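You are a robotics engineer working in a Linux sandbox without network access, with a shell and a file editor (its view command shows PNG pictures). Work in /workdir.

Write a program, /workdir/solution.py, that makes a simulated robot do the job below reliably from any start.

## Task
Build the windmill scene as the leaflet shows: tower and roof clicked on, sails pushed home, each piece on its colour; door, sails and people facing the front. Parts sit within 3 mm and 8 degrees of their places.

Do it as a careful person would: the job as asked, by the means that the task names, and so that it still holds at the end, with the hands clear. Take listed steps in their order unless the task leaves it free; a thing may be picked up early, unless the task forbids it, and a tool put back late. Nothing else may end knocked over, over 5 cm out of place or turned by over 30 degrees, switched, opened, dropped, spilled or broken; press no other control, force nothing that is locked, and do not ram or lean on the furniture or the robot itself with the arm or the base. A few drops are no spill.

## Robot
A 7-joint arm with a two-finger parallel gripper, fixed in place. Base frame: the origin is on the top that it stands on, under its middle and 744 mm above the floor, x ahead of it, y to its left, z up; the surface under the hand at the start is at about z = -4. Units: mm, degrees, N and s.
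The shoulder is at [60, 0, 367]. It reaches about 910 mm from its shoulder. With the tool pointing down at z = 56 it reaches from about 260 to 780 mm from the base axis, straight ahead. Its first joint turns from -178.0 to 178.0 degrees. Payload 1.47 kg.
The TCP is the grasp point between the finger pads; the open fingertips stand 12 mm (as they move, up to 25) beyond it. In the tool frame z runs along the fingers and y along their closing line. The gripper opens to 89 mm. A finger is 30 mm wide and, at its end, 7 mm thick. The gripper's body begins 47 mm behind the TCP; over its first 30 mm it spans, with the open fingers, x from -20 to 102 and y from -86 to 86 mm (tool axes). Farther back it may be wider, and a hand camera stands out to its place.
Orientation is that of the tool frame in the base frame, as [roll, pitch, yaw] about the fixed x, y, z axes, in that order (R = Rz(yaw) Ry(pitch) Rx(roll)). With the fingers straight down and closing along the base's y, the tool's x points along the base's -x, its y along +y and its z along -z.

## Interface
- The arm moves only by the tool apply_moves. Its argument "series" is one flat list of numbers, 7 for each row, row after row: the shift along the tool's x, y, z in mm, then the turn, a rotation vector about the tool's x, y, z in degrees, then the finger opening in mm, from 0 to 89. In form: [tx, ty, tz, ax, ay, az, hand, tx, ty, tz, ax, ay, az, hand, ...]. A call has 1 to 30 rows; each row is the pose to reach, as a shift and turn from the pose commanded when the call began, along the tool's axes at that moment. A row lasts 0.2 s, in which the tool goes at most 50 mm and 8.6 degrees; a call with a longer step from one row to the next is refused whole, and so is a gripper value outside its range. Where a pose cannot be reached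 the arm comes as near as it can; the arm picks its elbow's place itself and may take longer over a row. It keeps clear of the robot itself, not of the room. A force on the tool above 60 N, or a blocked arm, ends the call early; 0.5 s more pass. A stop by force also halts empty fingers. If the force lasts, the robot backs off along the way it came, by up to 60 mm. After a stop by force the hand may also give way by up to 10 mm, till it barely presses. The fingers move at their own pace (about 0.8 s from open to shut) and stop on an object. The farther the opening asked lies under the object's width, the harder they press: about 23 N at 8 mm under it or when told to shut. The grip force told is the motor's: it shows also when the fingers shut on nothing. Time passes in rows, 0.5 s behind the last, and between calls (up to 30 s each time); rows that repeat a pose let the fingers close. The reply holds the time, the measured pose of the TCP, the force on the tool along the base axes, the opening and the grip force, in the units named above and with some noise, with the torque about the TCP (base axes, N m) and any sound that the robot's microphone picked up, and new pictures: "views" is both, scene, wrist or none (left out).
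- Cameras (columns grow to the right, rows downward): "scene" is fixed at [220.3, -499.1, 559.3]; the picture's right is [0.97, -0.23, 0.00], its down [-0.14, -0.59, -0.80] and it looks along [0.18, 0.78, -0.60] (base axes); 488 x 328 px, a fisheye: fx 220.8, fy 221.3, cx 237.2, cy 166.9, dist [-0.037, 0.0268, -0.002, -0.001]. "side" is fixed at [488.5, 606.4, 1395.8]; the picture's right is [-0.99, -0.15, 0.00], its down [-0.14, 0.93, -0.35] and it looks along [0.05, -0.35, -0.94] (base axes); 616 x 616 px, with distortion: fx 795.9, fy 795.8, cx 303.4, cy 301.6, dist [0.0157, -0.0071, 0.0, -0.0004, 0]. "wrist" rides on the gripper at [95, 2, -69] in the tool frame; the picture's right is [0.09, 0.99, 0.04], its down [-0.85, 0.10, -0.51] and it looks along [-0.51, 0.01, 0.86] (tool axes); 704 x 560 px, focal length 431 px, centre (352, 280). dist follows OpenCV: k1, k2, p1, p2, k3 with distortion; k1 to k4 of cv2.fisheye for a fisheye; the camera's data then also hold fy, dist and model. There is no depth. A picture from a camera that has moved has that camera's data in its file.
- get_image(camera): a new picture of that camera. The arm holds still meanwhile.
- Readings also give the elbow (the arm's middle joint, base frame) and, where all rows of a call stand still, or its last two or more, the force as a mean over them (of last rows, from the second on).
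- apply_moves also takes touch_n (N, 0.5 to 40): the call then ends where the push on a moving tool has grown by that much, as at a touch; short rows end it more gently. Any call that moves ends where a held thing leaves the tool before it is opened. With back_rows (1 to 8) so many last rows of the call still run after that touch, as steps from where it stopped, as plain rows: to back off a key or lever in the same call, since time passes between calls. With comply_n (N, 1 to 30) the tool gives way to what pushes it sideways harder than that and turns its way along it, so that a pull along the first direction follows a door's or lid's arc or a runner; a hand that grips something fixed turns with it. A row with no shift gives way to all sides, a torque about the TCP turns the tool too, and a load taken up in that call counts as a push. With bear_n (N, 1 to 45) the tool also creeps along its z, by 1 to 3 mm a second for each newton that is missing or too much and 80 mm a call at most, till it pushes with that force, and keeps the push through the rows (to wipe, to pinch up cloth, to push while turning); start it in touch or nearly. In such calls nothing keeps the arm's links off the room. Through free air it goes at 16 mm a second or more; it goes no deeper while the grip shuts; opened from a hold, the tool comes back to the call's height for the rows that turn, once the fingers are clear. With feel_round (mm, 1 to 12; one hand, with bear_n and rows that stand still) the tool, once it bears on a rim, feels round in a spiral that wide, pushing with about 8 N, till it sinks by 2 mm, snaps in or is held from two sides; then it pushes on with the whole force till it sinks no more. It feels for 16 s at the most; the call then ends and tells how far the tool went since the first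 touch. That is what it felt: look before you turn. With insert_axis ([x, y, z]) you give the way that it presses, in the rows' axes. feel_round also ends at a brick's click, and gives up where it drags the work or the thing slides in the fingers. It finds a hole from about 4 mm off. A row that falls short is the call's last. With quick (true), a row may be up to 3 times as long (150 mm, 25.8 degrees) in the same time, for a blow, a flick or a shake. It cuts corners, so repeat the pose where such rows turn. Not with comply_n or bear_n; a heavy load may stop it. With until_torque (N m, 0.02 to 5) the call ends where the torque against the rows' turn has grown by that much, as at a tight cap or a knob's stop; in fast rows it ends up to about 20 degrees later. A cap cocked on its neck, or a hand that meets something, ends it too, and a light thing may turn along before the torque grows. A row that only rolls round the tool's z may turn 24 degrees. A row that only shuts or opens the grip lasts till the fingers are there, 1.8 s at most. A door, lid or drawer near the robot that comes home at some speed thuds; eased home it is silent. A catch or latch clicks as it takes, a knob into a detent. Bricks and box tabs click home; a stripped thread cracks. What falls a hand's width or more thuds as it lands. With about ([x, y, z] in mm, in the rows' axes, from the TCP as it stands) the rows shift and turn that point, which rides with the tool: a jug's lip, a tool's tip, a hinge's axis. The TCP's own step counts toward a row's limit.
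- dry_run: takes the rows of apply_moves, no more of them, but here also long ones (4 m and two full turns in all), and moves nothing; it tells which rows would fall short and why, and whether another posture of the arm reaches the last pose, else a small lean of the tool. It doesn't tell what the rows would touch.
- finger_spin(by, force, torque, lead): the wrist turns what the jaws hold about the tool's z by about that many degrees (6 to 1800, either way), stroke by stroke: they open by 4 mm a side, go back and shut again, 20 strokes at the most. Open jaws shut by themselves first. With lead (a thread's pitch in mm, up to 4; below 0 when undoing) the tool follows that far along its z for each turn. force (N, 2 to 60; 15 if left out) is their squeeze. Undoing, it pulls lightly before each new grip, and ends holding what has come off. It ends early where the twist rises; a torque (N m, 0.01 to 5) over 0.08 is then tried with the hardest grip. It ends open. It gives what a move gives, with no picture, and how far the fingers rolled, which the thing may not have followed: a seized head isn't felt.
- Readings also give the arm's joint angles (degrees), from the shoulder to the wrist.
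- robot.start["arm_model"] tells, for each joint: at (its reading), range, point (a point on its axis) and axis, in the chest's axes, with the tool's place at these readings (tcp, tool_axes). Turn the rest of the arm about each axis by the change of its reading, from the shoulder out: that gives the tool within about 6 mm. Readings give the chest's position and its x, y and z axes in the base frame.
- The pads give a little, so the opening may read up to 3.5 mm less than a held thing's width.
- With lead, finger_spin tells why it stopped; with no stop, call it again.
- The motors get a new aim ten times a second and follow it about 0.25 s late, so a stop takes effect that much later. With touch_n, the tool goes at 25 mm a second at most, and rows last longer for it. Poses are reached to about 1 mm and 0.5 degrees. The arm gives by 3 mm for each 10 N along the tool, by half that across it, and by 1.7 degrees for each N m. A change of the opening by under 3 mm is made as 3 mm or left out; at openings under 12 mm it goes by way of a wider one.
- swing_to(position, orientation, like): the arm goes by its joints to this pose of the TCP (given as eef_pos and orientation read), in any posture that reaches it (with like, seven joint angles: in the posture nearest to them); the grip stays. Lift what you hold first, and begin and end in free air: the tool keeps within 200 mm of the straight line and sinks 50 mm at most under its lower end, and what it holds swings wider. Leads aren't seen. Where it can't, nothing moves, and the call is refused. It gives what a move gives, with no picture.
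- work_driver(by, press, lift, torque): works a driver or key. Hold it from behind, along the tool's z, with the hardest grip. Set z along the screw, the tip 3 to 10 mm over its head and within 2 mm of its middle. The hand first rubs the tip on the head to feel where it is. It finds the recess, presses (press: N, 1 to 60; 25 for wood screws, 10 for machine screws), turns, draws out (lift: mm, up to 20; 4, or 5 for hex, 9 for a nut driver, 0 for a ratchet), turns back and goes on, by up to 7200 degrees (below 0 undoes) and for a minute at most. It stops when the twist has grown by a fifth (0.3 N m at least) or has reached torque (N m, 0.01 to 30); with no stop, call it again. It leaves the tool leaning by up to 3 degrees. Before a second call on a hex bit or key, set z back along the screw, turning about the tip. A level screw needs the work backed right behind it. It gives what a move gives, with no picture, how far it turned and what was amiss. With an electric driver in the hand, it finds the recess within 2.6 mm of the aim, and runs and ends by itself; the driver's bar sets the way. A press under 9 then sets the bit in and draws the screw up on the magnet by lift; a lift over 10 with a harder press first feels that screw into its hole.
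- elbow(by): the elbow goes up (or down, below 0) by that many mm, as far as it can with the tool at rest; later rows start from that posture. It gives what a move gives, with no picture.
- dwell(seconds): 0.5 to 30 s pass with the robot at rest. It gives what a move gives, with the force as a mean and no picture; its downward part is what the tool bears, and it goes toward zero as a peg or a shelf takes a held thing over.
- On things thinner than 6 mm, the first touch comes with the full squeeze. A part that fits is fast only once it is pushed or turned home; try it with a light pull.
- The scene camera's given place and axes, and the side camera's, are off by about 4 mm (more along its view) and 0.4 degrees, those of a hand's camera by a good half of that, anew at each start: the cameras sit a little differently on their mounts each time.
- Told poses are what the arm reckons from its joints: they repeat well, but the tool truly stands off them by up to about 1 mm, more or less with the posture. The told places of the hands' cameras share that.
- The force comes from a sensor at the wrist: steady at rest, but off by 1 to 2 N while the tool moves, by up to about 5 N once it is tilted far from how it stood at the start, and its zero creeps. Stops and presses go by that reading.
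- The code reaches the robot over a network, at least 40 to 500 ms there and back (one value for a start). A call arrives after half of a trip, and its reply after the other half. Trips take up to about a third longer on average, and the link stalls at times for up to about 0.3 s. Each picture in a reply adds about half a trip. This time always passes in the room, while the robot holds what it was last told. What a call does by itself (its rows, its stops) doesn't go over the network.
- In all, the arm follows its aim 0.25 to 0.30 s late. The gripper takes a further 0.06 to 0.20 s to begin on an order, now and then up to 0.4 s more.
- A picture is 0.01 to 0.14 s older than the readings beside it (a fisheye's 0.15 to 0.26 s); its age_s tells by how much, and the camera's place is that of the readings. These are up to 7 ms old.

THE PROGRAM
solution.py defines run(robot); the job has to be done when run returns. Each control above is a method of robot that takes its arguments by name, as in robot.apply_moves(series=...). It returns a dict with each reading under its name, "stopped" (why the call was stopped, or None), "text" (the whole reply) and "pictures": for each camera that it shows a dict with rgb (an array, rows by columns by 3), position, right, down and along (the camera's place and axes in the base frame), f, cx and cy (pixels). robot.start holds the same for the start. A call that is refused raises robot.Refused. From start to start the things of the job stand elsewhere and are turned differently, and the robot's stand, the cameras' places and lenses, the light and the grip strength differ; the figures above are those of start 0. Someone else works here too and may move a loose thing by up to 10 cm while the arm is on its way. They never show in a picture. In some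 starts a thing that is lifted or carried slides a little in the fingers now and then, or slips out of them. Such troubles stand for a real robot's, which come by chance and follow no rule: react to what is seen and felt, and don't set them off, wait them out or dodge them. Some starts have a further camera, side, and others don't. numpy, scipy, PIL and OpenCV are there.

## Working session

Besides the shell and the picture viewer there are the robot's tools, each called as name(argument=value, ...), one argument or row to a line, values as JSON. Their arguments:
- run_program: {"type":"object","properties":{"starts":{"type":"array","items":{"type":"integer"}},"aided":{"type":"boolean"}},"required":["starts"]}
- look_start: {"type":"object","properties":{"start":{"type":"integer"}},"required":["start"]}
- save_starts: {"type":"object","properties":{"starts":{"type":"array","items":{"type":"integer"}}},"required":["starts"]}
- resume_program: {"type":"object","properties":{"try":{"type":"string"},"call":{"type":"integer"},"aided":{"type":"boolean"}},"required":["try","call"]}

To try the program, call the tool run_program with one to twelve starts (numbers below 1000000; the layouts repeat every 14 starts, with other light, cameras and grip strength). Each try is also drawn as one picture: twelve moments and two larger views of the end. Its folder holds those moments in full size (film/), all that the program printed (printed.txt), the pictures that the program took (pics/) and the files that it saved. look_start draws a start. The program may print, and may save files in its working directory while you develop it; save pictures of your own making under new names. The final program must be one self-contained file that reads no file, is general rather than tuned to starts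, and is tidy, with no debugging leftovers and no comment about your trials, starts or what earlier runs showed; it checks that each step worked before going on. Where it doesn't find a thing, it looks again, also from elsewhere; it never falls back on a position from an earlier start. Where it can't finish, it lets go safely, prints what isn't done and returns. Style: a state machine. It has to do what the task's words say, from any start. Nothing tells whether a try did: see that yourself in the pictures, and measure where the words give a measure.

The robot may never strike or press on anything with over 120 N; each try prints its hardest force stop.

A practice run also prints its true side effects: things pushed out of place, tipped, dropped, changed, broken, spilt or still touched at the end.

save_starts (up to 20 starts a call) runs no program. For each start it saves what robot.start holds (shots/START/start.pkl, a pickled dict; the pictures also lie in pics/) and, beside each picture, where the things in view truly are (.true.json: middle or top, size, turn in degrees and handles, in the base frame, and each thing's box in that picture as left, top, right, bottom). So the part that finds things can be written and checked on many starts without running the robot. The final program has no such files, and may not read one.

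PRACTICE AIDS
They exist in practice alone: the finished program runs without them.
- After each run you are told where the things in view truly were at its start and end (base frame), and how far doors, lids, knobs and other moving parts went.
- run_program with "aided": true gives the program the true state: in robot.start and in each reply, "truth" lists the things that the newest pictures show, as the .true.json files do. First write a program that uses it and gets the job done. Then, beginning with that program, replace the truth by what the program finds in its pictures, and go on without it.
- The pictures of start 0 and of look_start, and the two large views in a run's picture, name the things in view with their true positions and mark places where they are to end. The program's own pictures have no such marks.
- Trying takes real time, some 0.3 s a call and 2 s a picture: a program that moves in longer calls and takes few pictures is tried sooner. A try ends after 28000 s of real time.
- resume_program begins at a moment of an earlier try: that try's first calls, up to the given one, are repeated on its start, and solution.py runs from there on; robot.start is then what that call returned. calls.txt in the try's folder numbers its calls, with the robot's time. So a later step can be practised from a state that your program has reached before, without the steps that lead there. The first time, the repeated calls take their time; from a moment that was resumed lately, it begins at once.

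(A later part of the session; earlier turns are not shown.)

```bash
cd /workdir && cmp solution.py tmp/final_b.py && echo same && wc solution.py && ls src tools exp && cat build.sh && awk 'length>120' solution.py | wc -l
```

```text
same
  2236  13657 113096 solution.py
exp:
e1.py
e2.py
e3.py
e4.py
e5.py
e6.py
e7.py
kin0.py
kit_dev.py
trace.py
vis_dev.py

src:
00_head.py
05_paint.py
10_shape.py
15_kit.py
20_view.py
30_scene.py
40_body.py
45_arm.py
50_eye.py
55_grip.py
60_job.py

tools:
after.sh
audit.py
baremap.py
cnt.sh
colplot.py
colsamp.py
crop2.py
crops.py
dev.py
dsum.sh
ed.py
endcheck.py
fitdims.py
lastviews.py
lostshow.py
lst.py
mc.py
mc2.py
mcshow.py
mont.py
moved.py
multi.py
ortho.py
recs.py
route.py
route2.py
sailplane.py
sec.sh
show.py
showfit.py
stat.py
stuck.py
sum.sh
t1.py
t10.py
t11.py
t12.py
t13.py
t14.py
t15.py
t16.py
t17.py
t18.py
t19.py
t2.py
t20.py
t21.py
t22.py
t23.py
t24.py
t25.py
t26.py
t27.py
t28.py
t29.py
t3.py
t30.py
t31.py
t32.py
t33.py
t34.py
t4.py
t40.py
t41.py
t42.py
t43.py
t44.py
t45.py
t46.py
t47.py
t48.py
t5.py
t50.py
t51.py
t52.py
t53.py
t54.py
t55.py
t56.py
t57.py
t58.py
t59.py
t6.py
t60.py
t61.py
t62.py
t63.py
t7.py
t8.py
t9.py
tabplot.py
trimlog.sh
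truefit.py
truthdb.py
#!/bin/bash
cd /workdir
if [ "$1" = final ]; then cat src/*.py > solution.py; else (cat src/*.py exp/trace.py; echo "DROP=${DROP:-0}") > solution.py; fi
python -m py_compile solution.py && wc -l solution.py
0
```

```bash
cd /workdir && sed -n 1,520p solution.py
```

```text
"""Builds the windmill scene of the leaflet, seeing with the wrist camera alone.

Lengths are in mm, except those of the kit's parts: these are in kit units (the
hill is 200 long) and the size of a unit is measured on the hill.  A pose is a
4 x 4 matrix.  A part's frame has its origin in the middle of its foot, z along
its axis and its front toward -y.
"""
from collections import Counter, namedtuple
from copy import copy
from enum import Enum, auto
from functools import cached_property, partial
from itertools import product

import cv2
import numpy as np
from scipy.sparse.csgraph import dijkstra
from scipy.spatial.transform import Rotation

X, Y, Z = np.eye(3)
FIXED = 1e-4            # the spread of a number that a fit has to leave alone


# ---------------------------------------------------------------- geometry

def unit(v):
    v = np.asarray(v, float)
    return v / np.maximum(np.linalg.norm(v, axis=-1, keepdims=True), 1e-12)


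def norm(v):
    return np.linalg.norm(v, axis=-1)


def dot(a, b):
    return (a * b).sum(-1)


def shift(offset):
    """The pose, or poses, of a pure translation."""
    offset = np.asarray(offset, float)
    pose = np.tile(np.eye(4), offset.shape[:-1] + (1, 1))
    pose[..., :3, 3] = offset
    return pose


def turn(axis, degrees=1.0):
    """The pose, or poses, of a rotation by the rotation vector axis * degrees."""
    vector = np.asarray(axis, float) * np.asarray(degrees, float)[..., None]
    pose = np.tile(np.eye(4), vector.shape[:-1] + (1, 1))
    matrix = Rotation.from_rotvec(vector.reshape(-1, 3), degrees=True).as_matrix()
    pose[..., :3, :3] = matrix.reshape(vector.shape[:-1] + (3, 3))
    return pose


def inverse(pose):
    return np.linalg.inv(pose)


def origin(pose):
    return pose[..., :3, 3]


def rotate(pose, vectors):
    return vectors @ np.swapaxes(pose[..., :3, :3], -1, -2)


def carry(pose, points):
    """Points of a frame, told in the frame that its pose is given in."""
    return rotate(pose, points) + (origin(pose)[..., None, :] if np.ndim(points) > 1 else origin(pose))


def turn_of(pose):
    """A pose's rotation vector in degrees."""
    return Rotation.from_matrix(pose[..., :3, :3]).as_rotvec(degrees=True)


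def angle_between(a, b):
    return np.degrees(np.arccos(np.clip(dot(unit(a), unit(b)), -1, 1)))


def bearing(v):
    return np.degrees(np.arctan2(v[..., 1], v[..., 0]))


def heading(degrees):
    a = np.radians(degrees)
    return np.stack([np.cos(a), np.sin(a), 0 * a], -1)


def wrap(degrees, period=360):
    return (degrees + period / 2) % period - period / 2


def swivel(a, b):
    """The shortest rotation that takes direction a to direction b."""
    return turn(unit(np.cross(a, b)), angle_between(a, b))


def twisted(pose, twist, pivot):
    """The pose turned by twist[3:] and shifted by twist[:3], both in the frame of the pivot."""
    return pivot @ shift(twist[..., :3]) @ turn(twist[..., 3:]) @ inverse(pivot) @ pose


def tilt_of(pose):
    return angle_between(rotate(pose, Z), Z)


def yaw_of(pose):
    return bearing(rotate(pose, X))


def upright(pose):
    return shift(origin(pose)) @ turn(Z, yaw_of(pose))


def lattice(*spans):
    """All points of a grid; each span is (from, to, step)."""
    axes = [np.linspace(a, b, 1 + int(np.ceil((b - a) / step))) for a, b, step in spans]
    return np.stack(np.meshgrid(*axes, indexing="ij"), -1).reshape(-1, len(spans))


# ---------------------------------------------------------------- colours

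# RGB of each paint in a picture that is balanced on the table top.
COLOURS = {
    "table": (80, 100, 92), "plaster": (113, 103, 72), "hollow": (70, 64, 45), "stone": (122, 117, 93),
    "door": (20, 44, 77), "black": (28, 31, 33), "timber": (38, 30, 23), "tile": (108, 55, 38),
    "brass": (49, 43, 18), "axle": (100, 85, 42), "knob": (68, 26, 22), "spar": (56, 41, 31),
    "cloth": (102, 101, 87), "green spot": (26, 54, 31), "green": (24, 42, 25), "brown": (44, 33, 27),
    "red": (80, 26, 28), "yellow": (90, 76, 27), "sacking": (82, 74, 38), "slate": (26, 28, 28),
    "white": (112, 116, 109), "purple": (49, 33, 76), "blue": (24, 42, 82), "water": (30, 50, 67),
    "linen": (86, 86, 76), "skin": (78, 61, 46), "grey": (58, 66, 69), "felt": (35, 33, 31),
    "straw": (127, 112, 61), "bread": (66, 50, 29), "lilac": (78, 70, 101), "jug": (33, 60, 40),
    "wool": (104, 106, 94), "drum": (20, 31, 55),
}
VIVID = "brass", "sacking"      # from close by, these look much stronger
PAINT = {name: index for index, name in enumerate(COLOURS)}
TABLE = PAINT["table"]
DARK = 8                # added to every colour, so that the grain of dark ones counts less


def tone_of(rgb):
    """Logarithmic brightness, and a tint of red against green and blue against both."""
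    mix = np.float32([[1 / 3, 1, -0.5], [1 / 3, -1, -0.5], [1 / 3, 0, 1]])
    return np.log(np.asarray(rgb, np.float32) + DARK) @ mix


TONES = tone_of(list(COLOURS.values()))


def colour_code(rgb, cast=0):
    """Sorts colours into 16 steps of brightness and 64 x 64 tints, finest near the table's."""
    tone = tone_of(rgb) - np.float32(TONES[TABLE] + cast)
    light = np.clip(11 + 5 * tone[..., 0], 0, 15).astype(np.uint16)
    tint = np.clip(32 + 9 * np.arcsinh(10 * tone[..., 1:]), 0, 63).astype(np.uint16)
    return (light * 64 + tint[..., 0]) * 64 + tint[..., 1]


def likeness_table(cast=0):
    """How like each paint each coded colour is, from 0 to 1; a last row stands for no paint."""
    def tinted_as(tone, tolerance):
        return np.exp(-(norm(tint - tone[1:]) / tolerance) ** 4)

    steps = np.indices((16, 64, 64), np.float32).reshape(3, -1).T + 0.5
    light, tint = TONES[TABLE, 0] + (steps[:, 0] - 11) / 5, TONES[TABLE, 1:] + np.sinh((steps[:, 1:] - 32) / 9) / 10
    likeness = np.zeros((len(TONES) + 1, len(steps)), np.float32)
    for row, name, tone in zip(likeness, COLOURS, TONES):
        tone, sharpness = tone + cast * (name != "table"), 0.15 if name == "door" else 0.5
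        shade = np.maximum(light - tone[0] - 0.3, 0) / 0.25 + np.maximum(tone[0] - light - 0.6, 0) / 0.35
        strength, hue, off = norm(tone[1:]), unit(tone[1:]), tint - tone[1:]
        stronger = np.minimum(off @ hue, off @ hue / (4 if name in VIVID else 1))
        row[:] = np.exp(-sharpness * (shade ** 2 + (stronger / (0.12 + 0.2 * strength)) ** 2
                                      + (off @ [hue[1], -hue[0]] / (0.09 + 0.16 * strength)) ** 2))
    likeness[TABLE] *= tinted_as(TONES[TABLE], 0.04 + 1.7 * np.exp(-light))
    likeness[PAINT["sacking"]] *= 1 - tinted_as(TONES[PAINT["plaster"]] + cast, 0.07) / 2
    return np.where(np.arange(len(likeness))[:, None] == TABLE, likeness, likeness * (1 - likeness[TABLE]))

# ---------------------------------------------------------------- shapes

Faces = namedtuple("Faces", "middle normal area paint across along")
Edges = namedtuple("Edges", "middle tangent left_normal right_normal left_paint right_paint convex")


def pick(rows, chosen):
    return type(rows)(*(column[chosen] for column in rows))


def joined(tables):
    return type(tables[0])(*map(np.concatenate, zip(*tables)))


def skin(grid, paints, closed):
    """Faces and edges of a grid of corner points; a closed grid wraps round."""
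    across = (grid[1:, 1:] + grid[1:, :-1] - grid[:-1, 1:] - grid[:-1, :-1]) / 2
    along = (grid[1:, 1:] - grid[1:, :-1] + grid[:-1, 1:] - grid[:-1, :-1]) / 2
    middle = (grid[1:, 1:] + grid[1:, :-1] + grid[:-1, 1:] + grid[:-1, :-1]) / 4
    normal = np.cross(across, along)
    area, normal = norm(normal), unit(normal)
    paint = np.broadcast_to([PAINT[name] for name in paints], area.shape)
    faces = Faces(*(a.reshape(area.size, *a.shape[2:]) for a in (middle, normal, area, paint, across, along)))
    edges = []
    for axis, sense in ((0, 1), (1, -1)):
        corner, n, p = (np.moveaxis(a, axis, 0) for a in (grid, normal, paint))
        if closed and axis == 0:
            corner, n, p = corner[:-1], np.concatenate([n[-1:], n]), np.concatenate([p[-1:], p])
        else:
            bare = np.full_like(p[:1], -1)
            n, p = np.concatenate([-n[:1], n, -n[-1:]]), np.concatenate([bare, p, bare])
        tangent = sense * (corner[:, 1:] - corner[:, :-1])
        convex = dot(np.cross(n[:-1], n[1:]), tangent) > -1e-9
        table = Edges((corner[:, 1:] + corner[:, :-1]) / 2, tangent, n[:-1], n[1:], p[:-1], p[1:], convex)
        edges.append(pick(table, norm(tangent) > 0.2))
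    return faces, joined(edges)


def resampled(corners, step):
    """A polyline cut into short pieces: their ends, and the side that each lies on."""
    corners = np.asarray(corners, float)
    counts = np.maximum(1, np.round(norm(np.diff(corners, axis=0)) / step + 0.01)).astype(int)
    ends = [np.linspace(a, b, n, endpoint=False) for a, b, n in zip(corners, corners[1:], counts)]
    return np.vstack(ends + [corners[-1:]]), np.repeat(np.arange(len(counts)), counts)


def lathe(*profile, at=(0, 0, 0), axis=Z, arc=180, step=1.3):
    """A turned surface: (radius, height) corners from below, with paints named between them."""
    corners, paints = [], []
    for item in profile:
        if isinstance(item, str):
            paint = item
        else:
            corners.append(item)
            paints.append(paint)
    line, side = resampled(corners, step)
    count = max(2, round(arc / 180 * max(12, 8 * round(line[:, 0].max() * 0.77 / step))))
    spokes = heading(np.linspace(-90 - arc, -90 + arc, count + 1))
    grid = spokes[:, None] * line[:, :1] + Z * line[:, 1:]
    return skin(carry(shift(at) @ swivel(Z, axis), grid), np.array(paints[1:])[side], arc == 180)


def rod(paint, a, b, radius):
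    length = norm(np.subtract(b, a))
    return lathe(paint, (0, 0), (radius, 0), (radius, length), (0, length), at=a, axis=np.subtract(b, a))


def sheet(paint, corner, across, along, step=1.5):
    """A flat rectangle that faces along across x along."""
    u, v = (np.linspace(0, 1, 1 + max(1, round(norm(side) / step + 0.01))) for side in (across, along))
    return skin(np.add(corner, u[:, None, None] * across + v[:, None] * np.asarray(along)), [paint], False)


def plank(paint, corner, wide, thick, long):
    """A box whose three sides, in this order, are right-handed."""
    rim = resampled(np.array([(-1, -1), (1, -1), (1, 1), (-1, 1), (-1, -1)]) @ [wide, thick] / 2, 1.5)[0]
    size, run = np.array([(0, 0), *((1, share) for share in np.linspace(0, 1, 24)), (0, 1)]).T[..., None]
    return skin(corner + (wide + thick) / 2 + size * rim[:, None] + run * long, [paint], True)


def globe(count):
    """Directions spread evenly all round."""
    z = (1 - (2 * np.arange(count) + 1) / count)[:, None]
    return heading(137.508 * np.arange(count)) * np.sqrt(1 - z * z) + z * Z


SIGHTS = globe(150)


class Shape:
    """What a thing looks like above the depth it is sunk to: coloured patches, edges, and cells that block the view."""

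    def __init__(self, skins, scale, sunk=-1):
        faces, edges = (joined(tables) for tables in zip(*skins))
        faces = faces._replace(middle=scale * faces.middle, across=scale * faces.across, along=scale * faces.along)
        edges = edges._replace(middle=scale * edges.middle, tangent=scale * edges.tangent)
        self.edges = pick(edges, edges.middle[:, 2] > scale * sunk)
        self.patches = self.thinned(pick(faces, faces.middle[:, 2] > scale * sunk))
        self.pieces = [scale * piece.middle[(piece.middle @ SIGHTS.T).argmax(0)] for piece, _ in skins]
        self.hull = faces.middle[np.unique(np.round(faces.middle / 3), axis=0, return_index=True)[1]]
        self.cell = cell = scale / 2
        self.low = faces.middle.min(0) - 8 * cell
        self.cells = np.full(((faces.middle.max(0) - self.low) / cell + 9).astype(int), -1, np.int8)
        grid = np.linspace(-0.5, 0.5, 2 + int(1.3 * max(norm(faces.across).max(), norm(faces.along).max()) / cell))
        for u, v, depth in product(grid, grid, (2.2, 1.1)):
            inside = faces.middle + u * faces.across + v * faces.along - depth * cell * faces.normal
            self.cells.flat[self.cell_of(inside.T)] = faces.paint
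        self.march = cell * np.arange(1, min(max(self.cells.shape), 110), 1.2)

    @staticmethod
    def thinned(faces):
        """A sample of the faces in which small coloured areas weigh more than their share."""
        random, sample = np.random.default_rng(0), []
        for paint in np.unique(faces.paint):
            own = pick(faces, faces.paint == paint)
            weight = (own.area.sum() / faces.area.sum()) ** 0.6
            count = int(40 + 300 * weight)
            chosen = random.choice(len(own.area), count, p=own.area / own.area.sum())
            sample.append(pick(own, chosen)._replace(area=np.full(count, weight / count)))
        return joined(sample)

    def cell_of(self, coordinates):
        index = [((values - low) / self.cell).astype(int) for values, low in zip(coordinates, self.low)]
        return np.ravel_multi_index(index, self.cells.shape, mode="clip")

    def paint_met(self, starts, directions):
        """The first paint that each ray meets, or -1."""
        rays = [start[:, None] + np.outer(way, self.march) for start, way in zip(starts.T, directions.T)]
        met = self.cells.take(self.cell_of(rays))
        return met[np.arange(len(met)), (met >= 0).argmax(1)]

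    def patches_seen(self, eye, patches):
        """Those of the patches that an eye sees, with their areas foreshortened."""
        to_eye = unit(eye - patches.middle)
        facing = dot(to_eye, patches.normal)
        seen = pick(patches._replace(area=patches.area * facing), facing > 0.2)
        return pick(seen, self.paint_met(seen.middle + self.cell * seen.normal, to_eye[facing > 0.2]) < 0)

    @cached_property
    def samples(self):
        """For each of the sights, the places and paints of some patches that are in view from there."""
        random, places, paints = np.random.default_rng(0), [], []
        for sight in SIGHTS:
            seen = self.patches_seen(1e4 * sight, self.patches)
            seen = seen if len(seen.area) else self.patches
            share = np.cumsum(seen.area) / seen.area.sum()
            chosen = np.searchsorted(share, (random.permutation(90) + 0.5) / 90)
            places.append(seen.middle[chosen])
            paints.append(seen.paint[chosen])
        return np.float32(places), np.array(paints)

    def outline_seen(self, eye):
        """The edges at which an eye sees the colour change, and the paints to their left and right."""
        e = self.edges
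        to_eye = unit(eye - e.middle)
        left = np.where(dot(e.left_normal, to_eye) > 0, e.left_paint, -1)
        right = np.where(dot(e.right_normal, to_eye) > 0, e.right_paint, -1)
        index = np.flatnonzero((left != right) & (e.convex | (np.minimum(left, right) >= 0)))
        e, to_eye, left, right = pick(e, index), to_eye[index], left[index], right[index]
        side = (left < 0).astype(float) - (right < 0)
        outward = unit(unit(np.cross(to_eye, e.tangent)) * side[:, None] + (e.left_normal + e.right_normal) / 4)
        probe = e.middle + 1.3 * self.cell * outward
        behind = self.paint_met(probe, -to_eye)
        left, right = np.where(left < 0, behind, left), np.where(right < 0, behind, right)
        seen = (self.paint_met(probe + self.cell * to_eye, to_eye) < 0) & (left != right)
        return index[seen], left[seen], right[seen]


# ---------------------------------------------------------------- the kit

HILL_TOP, SPOT_FLOOR, SOCKET_FLOOR = 14, 9.9, 6
SOCKET = (-36.5, 20.5)
SPOTS = {
    "left cypress": ((-80.9, 29.3), "green spot"), "right cypress": ((80.9, 29.3), "green spot"),
    "drummer": ((45.7, 29.3), "red"), "shepherd": ((10.5, 29.3), "brown"),
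    "sack": ((-80.9, -29.3), "yellow"), "well": ((65.6, -1.1), "slate"),
    "water carrier": ((80.9, -29.3), "blue"), "lavender seller": ((45.7, -29.3), "purple"),
    "miller": ((10.5, -29.3), "white"),
}
SAIL_EDGES = {1: (38, 12.9, 28.4), -1: (38, -1.1, 28.4)}        # points on the long edges of a sail that lies along x
BASE = ((0, 0), (7.5, 0), (8, 0.6), (8, 4.5), (7.4, 5))


def hill_skins():
    long, wide, corner = 90.7, 38.6, 9.3
    rim = [[x, y, 90 * i + a] for i, (x, y) in enumerate([(long, wide), (-long, wide), (-long, -wide), (long, -wide)])
           for a in range(0, 91, 15)] + [[long, wide, 360]]
    rim = resampled(np.multiply(rim, [1, 1, 0.1]), 2.5)[0]
    flank = np.array([(0, 0), (0, 3), (0, 6), (0, 9), (0, 13.8), (-0.2, HILL_TOP)])
    grid = (rim * [1, 1, 0])[:, None] + heading(10 * rim[:, 2])[:, None] * (corner + flank[:, :1]) + Z * flank[:, 1:]
    label = sheet("linen", (-32.5, -wide - corner - 0.2, 2.3), 65 * X, 8.4 * Z)
    skins = [skin(grid, ["plaster"], True), label]
    top, edges = sheet("plaster", (-95, -44, HILL_TOP), 190 * X, 88 * Y, step=0.8)
    hollows = [(SOCKET, "hollow", 13.6, SOCKET_FLOOR)] + [(at, paint, 8.4, SPOT_FLOOR) for at, paint in SPOTS.values()]
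    for at, paint, radius, floor in hollows:
        top = pick(top, norm(top.middle[:, :2] - at) > radius + 0.7)
        skins.append(lathe("plaster", (radius + 1, HILL_TOP), (radius, HILL_TOP), (radius, floor),
                           paint, (0, floor), at=(*at, 0)))
    return skins + [(top, pick(edges, slice(0)))]


def tower_skins():
    return [lathe("stone", (0, 0), (12.5, 0), (12.9, 0.8), (12.9, 7), (17, 7), (15.5, 73), (10.7, 73),
                  "hollow", (10.5, 65), (0, 65)),
            lathe("door", (17.2, 7.6), (16.8, 29.1), arc=20.8),
            lathe("black", (16.3, 45.7), (16.1, 54.8), arc=12.7)]


def roof_skins():
    return [lathe("timber", (0, 0), (9.6, 0), (10, 0.8), (10, 6), (15.7, 6.2), (15.8, 20.8),
                  "tile", (17.6, 21.1), (17.6, 21.5), (0.8, 40.6), (0, 41)),
            lathe("brass", (5, 0), (3.8, 0), "timber", (0, 0), at=(0, -15.9, 13.6), axis=-Y, step=0.8)]


def sails_skins():
    skins = [lathe("axle", (0, 0), (2.7, 0), (2.7, 22), "knob", (4.7, 22.1), (4.6, 26), (5.7, 26.3), (5.6, 39.5),
                   (2.6, 42), (0, 42))]
    for angle in range(45, 360, 90):
        out, side = heading(angle), heading(angle + 90)
        skins += [plank("spar", 5 * out - 1.1 * side + 27 * Z, 2.2 * side, 2.8 * Z, 42.7 * out),
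                  plank("cloth", 15 * out + 1.2 * side + 27.9 * Z, 11.7 * side, 0.9 * Z, 32.9 * out)]
    return skins


def cypress_skins():
    return [lathe("green spot", *BASE, (2.4, 5), (2.4, 8),
                  "green", (4, 8), (7.2, 13.8), (7.8, 27.8), (6.8, 43.4), (3.5, 57.1), (0.6, 65.3), (0, 65.6))]


def sack_skins():
    return [lathe("yellow", *BASE, "sacking", (7.5, 8), (7.5, 17.4), (3, 22.6), (4.7, 26.8), (0, 27))]


def well_skins():
    return [lathe("slate", *BASE[:3], (7.8, 17.1), (7.3, 17.4), (5.8, 17.5), (5.7, 15.9), "water", (0, 15.5))]


def figure_skins(coat, legs, hat, brim, *load):
    """A clay figure: a man, or without legs a woman, with a load in the hands."""
    skins = [lathe(coat, *BASE, (0, 5))]
    if legs:
        skins += [lathe(legs, (2.6, 5), (2.4, 15.4), at=(side * 3.1, 0, 0)) for side in (-1, 1)]
        skins += [lathe(coat, (0, 15.4), (6.7, 15.6), (6.2, 22), (6.1, 30.3), (3.2, 33.7))]
    else:
        skins += [lathe(coat, (6.9, 5), (6.8, 16), (5.5, 22), (5.7, 30.3), (3.2, 33.7)),
                  lathe("linen", (7.2, 8.4), (7.1, 16), (6.3, 20.5), arc=43)]
    skins += [lathe("skin", (2.7, 33.4), (3.5, 35), (3.8, 38),
                    hat, (brim, 37.9), (brim, 38.7), (3.5, 38.8), (2.9, 42), (0, 42))]
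    for side in (-1, 1):
        elbow, hand = (side * 5.9, -2.8, 24), (side * 3.4, -6.2, 23.3)
        skins += [rod(coat, (side * 5.3, 0, 29.5), elbow, 1.8), rod(coat, elbow, hand, 1.6),
                  lathe("skin", (0, -1.8), (1.6, -0.8), (1.6, 0.8), (0, 1.8), at=hand)]
    return skins + [lathe(*load, at=(0, -7.3, 0))]


FIGURES = {
    "drummer": ("red", "linen", "black", 5.5, "drum", (0, 15), (3, 16.2), (3.1, 21.5), "linen", (3.6, 22), (0, 22)),
    "shepherd": ("brown", "slate", "felt", 5.9, "wool", (0, 18), (1.9, 19), (3.3, 22), (2.3, 24.5), (0, 25.4)),
    "water carrier": ("blue", None, "white", 4.1,
                      "jug", (0, 17), (1.7, 17.4), (3.1, 20.8), (1.4, 24.5), (1.9, 26.2), (0, 26.5)),
    "lavender seller": ("purple", None, "straw", 6.4,
                        "bread", (0, 16.5), (2.3, 18), (2.9, 22), "lilac", (3.2, 23.5), (3, 25.5), (0, 26.5)),
    "miller": ("white", "grey", "white", 3.9, "bread", (0, 17), (1.7, 18), (3, 21), (1.8, 25.5), (0, 26.6)),
}


SPIN_STEP = ROUND = 15
SPINS = np.arange(0, 360, SPIN_STEP)


class Kind:
    """A sort of part.  It is described in kit units and keeps its measures in mm.

    paints, middle: its main paints, and the height at which they are looked for
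    tilts: the ways it can rest
    period: the turn about its axis after which it looks the same
    sunk: how deep it goes into its seat
    width: how thick it is between the fingers
    holds: how far down the fingertips may reach, and how far they may then be turned from its sides; best first
    marks: the paint of its back, then the paints that only its front has
    press: for a part that has to be pressed home, the height at which the fingertips bear on it, and their opening
    slack: how far it may shift and turn in the fingers: across the pads, between them and along its axis
    """

    def __init__(self, scale, skins, paints, middle, tilts=(0,), period=360, sunk=0, width=0, holds=(), marks=(),
                 press=(), slack=(FIXED, 1, 2, FIXED, 2, 2)):
        self.shape, self.seated = Shape(skins, scale), Shape(skins, scale, sunk) if sunk else None
        self.paints, self.marks = ([PAINT[name] for name in names] for names in (paints, marks))
        self.middle, self.sunk, self.width = scale * middle * Z, scale * sunk, scale * width
        self.holds = [(scale * height, leeway) for height, leeway in holds]
        self.press = [scale * length for length in press]
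        self.period, self.spins, self.slack, self.hull = period, period == 90, slack, self.shape.hull
        self.height, self.radius = self.hull[:, 2].max(), norm(self.hull[:, :2]).max()
        self.tilts, self.rests = tilts, [self.resting(tilt) for tilt in tilts]

    def resting(self, tilt):
        """The poses in which it rests at this tilt."""
        step = 15 if self.spins or not tilt else 45
        yaw, roll = lattice((0, 345 if tilt else 0, 15), (0, max(self.period - step, 0), step)).T
        return self.grounded(turn(Z, yaw) @ turn(Y, tilt) @ turn(Z, roll))

    def grounded(self, poses):
        """The poses shifted so that it touches the ground, with its middle over the origin."""
        height = carry(poses, self.hull)[..., 2].min(-1, keepdims=True)
        return shift(-carry(poses, self.middle) * [1, 1, 0] - height * Z) @ poses

    @cached_property
    def boxes(self):
        """Boxes round its slices."""
        slices = np.round(self.hull[:, 2] / 12)
        return [(*np.ravel([piece.min(0), piece.max(0)], "F"), 1)
                for piece in (self.hull[slices == level] for level in np.unique(slices))]


def hill_kind(scale):
    return Kind(scale, hill_skins(), ["plaster"], HILL_TOP)


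def part_kinds(scale):
    small = {"sunk": HILL_TOP - SPOT_FLOOR, "width": 15.6}
    cypress = Kind(scale, cypress_skins(), ["green"], 30, [0, 90], ROUND, holds=[(22, 90), (28, 90), (36, 90)], **small)
    kinds = {
        "tower": Kind(scale, tower_skins(), ["stone"], 38, [0, 91], sunk=6.9, width=33, holds=[(38, 90), (48, 90)],
                      marks=["stone", "door"], press=(73, 22), slack=(FIXED, 1, 2, FIXED, 2, FIXED)),
        "roof": Kind(scale, roof_skins(), ["tile"], 25, [0, 46, 83, 131], sunk=6, width=35, holds=[(11, 90), (16, 90)],
                     marks=["timber", "brass"], press=(41, 0)),
        "sails": Kind(scale, sails_skins(), ["knob"], 35, [0, 36, 78, 160], 90, sunk=22, width=11.4,
                      holds=[(32, 90), (34, 90)], slack=(0.2, 0.5, 0.2, FIXED, 0.1, 2)),
        "left cypress": cypress, "right cypress": cypress,
        "sack": Kind(scale, sack_skins(), ["sacking"], 13, [0, 92], ROUND, holds=[(9, 90), (13, 90)], **small),
        "well": Kind(scale, well_skins(), ["slate", "water"], 9, [0, 90], ROUND, holds=[(9, 90), (12, 90)], **small),
    }
    for name, looks in FIGURES.items():
        coat, legs, _, _, load = looks[:5]
        kinds[name] = Kind(scale, figure_skins(*looks), [coat], 22, [0, 93], holds=[(20, 15), (27, 90)],
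                           marks=[coat, load] if legs else [coat, load, "linen"], **small)
    return kinds

# ---------------------------------------------------------------- pictures

Matches = namedtuple("Matches", "point pixel normal length merit")
Fit = namedtuple("Fit", "numbers support")
Sighting = namedtuple("Sighting", "pose quality")
```

```bash
cd /workdir && cat src/45_arm.py src/55_grip.py
```

```text
# ---------------------------------------------------------------- moving

BRISK, CAREFUL, CREEP = 120, 25, 6      # speeds in mm a second
ROW_TIME = 0.2
SIDE_GIVE = 0.2                         # mm that the arm gives for each newton across the tool
ROUTE_GAP, LOWEST_CRUISE = 22, 125
CRUISE_HEIGHTS = np.array([145, 250, 350])
DRAWN_IN = [(-20, 132), (-3, 106), (2, 118)]     # second and fourth joint of postures with the hand high and near
LEVERS = [14, 14, 9, 11, 5, 5, 2]       # mm that a degree of each joint can move the hand

Load = namedtuple("Load", "pose boxes width")       # a held part, in the tool's frame


class Setback(Exception):
    """A step did not work out; the robot has to look again."""


def crowding(gaps, least):
    """What it costs to come so near to things: nothing when far off, and no end under the least gap."""
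    return np.where(gaps < least, np.inf, 2.5 * least ** 1.5 * (1 / np.maximum(gaps, least) - 1 / FAR))


def leaning(tools):
    """What it costs to hold the hand other than straight down."""
    return ((180 - tilt_of(tools)) / 40) ** 2


class Arm:
    """Moves the robot, and keeps its latest readings."""

    def __init__(self, robot):
        self.robot, self.chain = robot, Chain(robot.start)
        self.opening, self.load, self.clicks = WIDE_OPEN, None, 0
        self.read(robot.start)
        self.aim = self.pose

    def read(self, reading):
        self.pose, self.joints = pose_in(reading), np.array(reading["joint angles"], float)
        self.width, self.stopped = reading["grip_width"], reading["stopped"]
        self.force = np.array(reading.get("mean force", reading["contact_force"]), float)
        self.clicks += "snap" in str(reading.get("heard"))
        if self.load and (self.width < max(self.load.width - 8, 2) or "left the tool" in str(self.stopped)):
            self.aim = self.pose
            raise Setback("the part slipped from the fingers")

    def holds(self):
        """Whether the load is still between the fingers after a moment's rest."""
        self.load = self.load._replace(width=self.robot.dwell(seconds=1)["grip_width"])
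        return self.load.width > 4

    def slide(self, goal, speed=BRISK, rest=0, touch=None):
        """Moves the tool straight to a pose.  Tells whether it got there without being stopped."""
        start, way = self.aim, inverse(self.aim) @ goal
        whole = np.r_[origin(way), turn_of(way)]
        count = int(np.ceil(max(min(norm(whole[:3]) / speed / ROW_TIME, 30 - rest), norm(whole[3:]) / 8, 1)))
        rows = [np.r_[whole * min(row / count, 1), self.opening] for row in range(1, count + rest + 1)]
        guard = {"touch_n": touch} if touch else {}
        self.read(self.robot.apply_moves(series=np.ravel(rows).tolist(), **guard))
        if self.stopped and "row's line" in self.stopped:
            got = origin(inverse(start) @ self.pose) @ whole[:3] / max(whole[:3] @ whole[:3], 1e-9)
            self.aim = start @ shift(got * whole[:3]) @ turn(whole[3:], np.clip(got, 0, 1))
        else:
            self.aim = self.pose if self.stopped else goal
        return not self.stopped

    def move_by(self, offset, speed=BRISK, rest=0, touch=None):
        return self.slide(shift(offset) @ self.aim, speed, rest, touch)

    def reach(self, goal, speed=BRISK, touch=None):
        """Moves the tool straight to a pose through what should be free air."""
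        if not self.slide(goal, speed, 2, touch):
            raise Setback(f"the way was not free: {self.stopped}")

    def feel_round(self, direction, force):
        """Rubs what is held round on a rim.  Tells whether it was felt to sink in, or to be in already."""
        self.read(self.robot.apply_moves(series=[0, 0, 0, 0, 0, 0, self.opening] * 2, bear_n=force, feel_round=3,
                                         insert_axis=rotate(inverse(self.aim), direction).tolist()))
        self.aim = self.pose
        return "it sank" in str(self.stopped)

    def give_way(self, axis, force):
        """The shift that brings the force on the tool, across an axis, toward the given one."""
        push = self.force - force
        return SIDE_GIVE * (push - axis * (push @ axis))

    def pause(self):
        """Holds still for a steady reading of the force."""
        self.slide(self.aim, rest=2)

    def relax(self, axis, force):
        """Gives way a little across an axis, till the force on the tool is about the given one."""
        start = origin(self.aim)
        self.pause()
        for _ in range(10):
            step = self.give_way(axis, force)
            if norm(step) < 0.1 or norm(origin(self.aim) - start) > 1.6:
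                break
            self.move_by(step, rest=2)

    def set_fingers(self, opening):
        if opening != self.opening:
            self.opening = opening
            self.slide(self.aim, rest=1)

    def narrow_fingers(self, opening):
        """Brings empty fingers to this opening at the most."""
        before = self.opening
        self.set_fingers(min(before, opening))
        if self.width > opening + 3.5:
            self.set_fingers(before)
            raise Setback("something is between the fingers")

    def swing(self, joints, goal=None, splits=5):
        """Turns the joints straight to a posture.  A way that is too long to foresee, or is refused, is halved."""
        pose = self.chain.poses(joints[None])[0] if goal is None else goal
        if abs(joints - self.joints)[:6].max() < 60 and self.swing_to(pose, joints):
            return
        if splits:
            self.swing((self.joints + joints) / 2, None, splits - 1)
            self.swing(joints, goal, splits - 1)
        elif norm(origin(pose) - origin(self.aim)) < 60 and norm(turn_of(inverse(self.aim) @ pose)) < 30:
            self.reach(pose)
        else:
            raise Setback("the arm finds no way")

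    def swing_to(self, pose, joints):
        """Tells whether the robot took the order."""
        angles = Rotation.from_matrix(pose[:3, :3]).as_euler("xyz", degrees=True)
        try:
            self.read(self.robot.swing_to(position=origin(pose).tolist(), orientation=angles.tolist(),
                                          like=joints.tolist()))
        except self.robot.Refused:
            return False
        self.aim = self.pose if self.stopped else pose
        if self.stopped:
            raise Setback(self.stopped)
        return True

    def appraise(self, poses, lift, obstacles, opening, spare=0):
        """The postures from which to come straight to some poses from a lift away, and what each would cost.

        Where room to spare is asked for, nothing may stand between the fingers either.
        """
        way = shift(np.multiply.outer([0, 0.2, 0.5, 1] if lift.any() else [0], np.atleast_2d(lift))) @ poses
        joints, cost = np.zeros((len(poses), 7)), np.zeros(len(poses))
        for boxes, least in ((finger_boxes(opening) + finger_boxes(0) * (spare > 0), 2), (HAND, 4)):
            gaps = obstacles.gaps(way.reshape(-1, 4, 4), boxes).reshape(len(way), -1)
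            cost += crowding(gaps.min(0), max(least, spare))
        free = np.isfinite(cost)
        if free.any():
            low, low_strain = self.chain.solve(poses[free])
            joints[free], high_strain = self.chain.solve(way[-1, free], low, 6)
            gaps = np.minimum(self.chain.gaps(low, obstacles), self.chain.gaps(joints[free], obstacles))
            cost[free] += np.maximum(low_strain, high_strain) + crowding(gaps, max(8, spare))
        return joints, cost

    def gaps(self, joints, obstacles):
        """How near the arm, the hand or its load come to anything in each posture."""
        poses = self.chain.poses(joints)
        return np.min([self.chain.gaps(joints, obstacles),
                       *(obstacles.gaps(poses @ frame, boxes) for frame, boxes in self.solids())], 0)

    def solids(self):
        return [(np.eye(4), HAND + finger_boxes(self.width))] + ([self.load[:2]] if self.load else [])

    def heights(self, poses):
        """How low the hand or its load reach in each pose."""
        return np.min([lowest(poses @ frame, boxes) for frame, boxes in self.solids()], 0)

    def waypoints(self, ends, table):
        """Postures that a route may pass: above each of its ends, and with the arm drawn in."""
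        postures = []
        for end, pose in zip(ends, self.chain.poses(ends)):
            rises = table + CRUISE_HEIGHTS - self.heights(pose[None])
            inward = -unit((origin(pose) - self.chain.shoulder) * [1, 1, 0])
            goals = shift([max(rise, 10) * (Z + share * inward) for rise in rises for share in (0, 0.7, -0.5)]) @ pose
            above, strain = self.chain.solve(goals, np.tile(end, (len(goals), 1)))
            postures += list(above[strain < 15])
        for (first, *_, last), (second, fourth) in product(np.linspace(*ends, 3), DRAWN_IN):
            postures.append([np.clip(first, -100, 75), second, 0, fourth, 0, 180 - fourth - second, last])
        return postures

    def route_to(self, joints, obstacles, cruise):
        """The postures on the shortest clear way to a posture, or None.  It passes low or close only at its ends."""
        ends = np.array([self.joints, joints])
        end_poses, end_gaps = self.chain.poses(ends), self.gaps(ends, obstacles)

        def clear(postures):
            poses = self.chain.poses(postures)
            away = origin(poses)[:, None] - origin(end_poses)
            floor = np.min(self.heights(end_poses) - 25 + norm(away[..., :2]), 1)
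            least = np.min(np.minimum(0.6 * end_gaps, end_gaps - 1) + 0.08 * norm(away), 1)
            fine = self.heights(poses) > np.minimum(floor, cruise)
            if fine.any():
                fine[fine] = self.gaps(postures[fine], obstacles) > np.minimum(least[fine], ROUTE_GAP)
            return fine

        nodes = np.array(self.waypoints(ends, obstacles.table))
        nodes = np.vstack([ends, nodes[clear(nodes)]])
        lengths = norm((nodes[:, None] - nodes) * LEVERS)
        costs, tested = lengths + 100, set()
        while True:
            onward, legs = dijkstra(costs, indices=1, return_predecessors=True)[1], []
            if onward[0] < 0:
                return None
            while not legs or legs[-1][1] != 1:
                start = legs[-1][1] if legs else 0
                legs.append((start, onward[start]))
            for a, b in sorted(set(legs) - tested, key=lambda leg: -lengths[leg]):
                way = np.linspace(nodes[a], nodes[b], 3 + int(lengths[a, b] / 14))
                if not (clear(way[1::6]).all() and clear(way).all()):
                    costs[a, b] = costs[b, a] = np.inf
                    break
                tested.add((a, b))
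            else:
                return [nodes[b] for _, b in legs]

    def travel(self, goal, joints, obstacles):
        """Takes the tool to a pose in the given posture.  Tells whether there was a clear way."""
        cruise, level = obstacles.table + LOWEST_CRUISE, self.heights(self.pose[None])[0] - 25
        route = self.route_to(joints, obstacles, cruise)
        if route is None and level < cruise:
            route = self.route_to(joints, obstacles, level)
        if route is None:
            return False
        for posture in route[:-1]:
            self.swing(posture)
        self.swing(joints, goal)
        return True

# ---------------------------------------------------------------- gripping

STANDOFF = 90           # the length of the straight way to a part or its place, and back
PLAY = 12               # how much wider than a part the fingers open
PITCHES = (-75, -60, -45, -30, -17, -8, 0, 8, 17, 30, 45, 60, 75)

Style = namedtuple("Style", "poses dislikes width")         # tool poses all round a part, in its frame
Grip = namedtuple("Grip", "cost pose joints width")
Shove = namedtuple("Shove", "cost pose joints stroke")
NO_GRIP = Grip(np.inf, None, None, None)


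def pinches(height, pitch, aside, opening):
    """Tool poses all round a part, whose axis crosses the fingertips' edge at a height, so far aside its middle."""
    return shift(height * Z) @ turn(Z, SPINS) @ turn(Y, pitch) @ turn(X, 180) @ shift([-aside, 0, -fingertip(opening)])


def proper_grips(kind):
    """The ways to hold a part with its foot free."""
    askew = abs(wrap(SPINS, 180))
    for (rank, (height, leeway)), pitch in product(enumerate(kind.holds), PITCHES):
        amiss = np.where(askew > leeway, np.inf, 0.3 * askew / leeway * (len(kind.marks) > 0))
        deepest = 15 * np.sin(np.radians(pitch))
        for aside in [deepest] + [edge for edge in (-9, 0, 9) if abs(edge - deepest) > 4.5]:
            dislike = 1.5 * rank + abs(aside - deepest) / 12 + ((pitch - 3) / 45) ** 2
            yield Style(pinches(height, pitch, aside, kind.width), dislike + amiss, kind.width)


def makeshift_grips(kind):
    """The ways to fetch a fallen part anyhow: across it, best from the side of its top, or by its ends."""
    ones = np.ones(len(SPINS))
    for (rank, share), pitch, side, depth in product(enumerate((0.42, 0.2, 0.65)), range(45, 181, 15), (1, -1), (4, 1)):
        poses = pinches(share * kind.height, side * pitch, 0, kind.width) @ shift(depth * Z)
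        yield Style(poses, (2 * rank + pitch / 15 + 4 - depth) * ones, kind.width)
    for side, aside in product((90, -90), (0, 9, -9)) if kind.height + PLAY < WIDE_OPEN else ():
        poses = shift(kind.height / 2 * Z) @ turn(Z, SPINS) @ turn(X, side)
        yield Style(poses @ shift([aside, 0, 6 - fingertip(kind.height)]), (9 + abs(aside) / 6) * ones, kind.height)


def choose_grip(arm, scene, part, lift, random, styles, goal=None, period=ROUND):
    """The best grip that suits both where a part is and its goal, which may be turned by any number of periods."""
    obstacles, itself, best = scene.obstacles(part), Obstacles(part.kind.hull, -np.inf), NO_GRIP
    for poses, dislikes, width in sorted(styles(part.kind), key=lambda style: style.dislikes.min()):
        if dislikes.min() + 0.5 > best.cost:
            break
        tools = part.pose @ poses
        cost = dislikes + crowding(itself.gaps(poses, HAND), 2) + (rotate(tools, Y) @ unit(lift) / 0.15) ** 2
        if part.tries > 2:
            cost += 2 * random.random(len(SPINS))
        for share in (0, 0.3, 0.6):
            nearing = inverse(part.pose) @ shift(share * lift) @ tools
            cost[itself.gaps(nearing, finger_boxes(width + (PLAY if share else PLAY / 2))) < 0.5] = np.inf
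        if goal is None:
            cost += leaning(tools)
        elif cost.min() < best.cost:
            putting = arm.appraise(goal @ poses, rotate(goal, STANDOFF * Z), obstacles, width + PLAY)[1]
            putting += leaning(goal @ poses)
            cost += np.resize(putting.reshape(-1, period // SPIN_STEP).min(0), len(SPINS))
        if cost.min() < best.cost:
            joints, taking = arm.appraise(tools, lift, obstacles, width + PLAY)
            cost += taking
            if cost.min() < best.cost:
                best = Grip(cost.min(), poses[cost.argmin()], joints[cost.argmin()], width)
    return best


def shove_strokes(scene, part):
    """The strokes by which a hemmed-in part could be pushed, and the dislike of each: more room is better."""
    points, strokes = scene.points(part), np.vstack([length * heading(SPINS) for length in (30, 60)])
    others = Obstacles(points[points[:, 2] > part.points[:, 2].min() + 7], -np.inf)
    gaps = np.array([others.gaps(shift(step / 6 * strokes) @ part.pose, part.kind.boxes) for step in range(7)])
    ends = part.middle + strokes
    room = others.gaps(shift(ends), [(-45, 45, -45, 45, -45, 200, 45)])
    fine = (gaps.min(0) > np.minimum(gaps[0] - 1.5, 2)) & scene.open[cell_at(ends + 50 * unit(strokes))]
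    return strokes[fine], (((norm(ends) - HANDY_REACH) / 90) ** 2 - room / 5)[fine]


def choose_shove(arm, scene, part, random):
    """Where the shut fingertips can be set down behind a part, and the stroke that pushes it toward the open."""
    azimuth, lean, roll = lattice((0, 330, 30), (0, 56, 28), (0, 270, 90)).T
    tips = turn(Z, azimuth) @ turn(Y, 180 - lean) @ turn(Z, roll) @ shift(-fingertip(0) * Z)
    tips = shift(np.outer(part.points[:, 2].min() + 6 - lowest(tips, finger_boxes(0)), Z)) @ tips
    itself, everything, others = Obstacles(part.points, -np.inf), scene.obstacles(), scene.obstacles(part)
    options = [(dislike + 8 * abs(share - 0.45) + random.random(), stroke, share)
               for stroke, dislike in zip(*shove_strokes(scene, part)) for share in (0.45, 0.1, 0.8)]
    best = Shove(np.inf, None, None, None)
    for dislike, stroke, share in sorted(options, key=lambda option: option[0]):
        if dislike + 3 > best.cost:
            break
        point = carry(part.pose, share * part.kind.height * Z) * [1, 1, 0]
        behind = shift(point - np.outer(range(15, 90, 5), unit(stroke)))[:, None] @ tips
        free = itself.gaps(behind.reshape(-1, 4, 4), finger_boxes(0)).reshape(len(behind), -1) > 3
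        poses = behind[free.argmax(0), np.arange(len(tips))]
        joints, cost = arm.appraise(poses, -STANDOFF * poses[:, :3, 2], everything, 0)
        if cost.min() < np.inf:
            cost += dislike + leaning(poses) + arm.appraise(poses, stroke, others, 0)[1]
        if cost.min() < best.cost:
            best = Shove(cost.min(), poses[cost.argmin()], joints[cost.argmin()], stroke)
    return best
```

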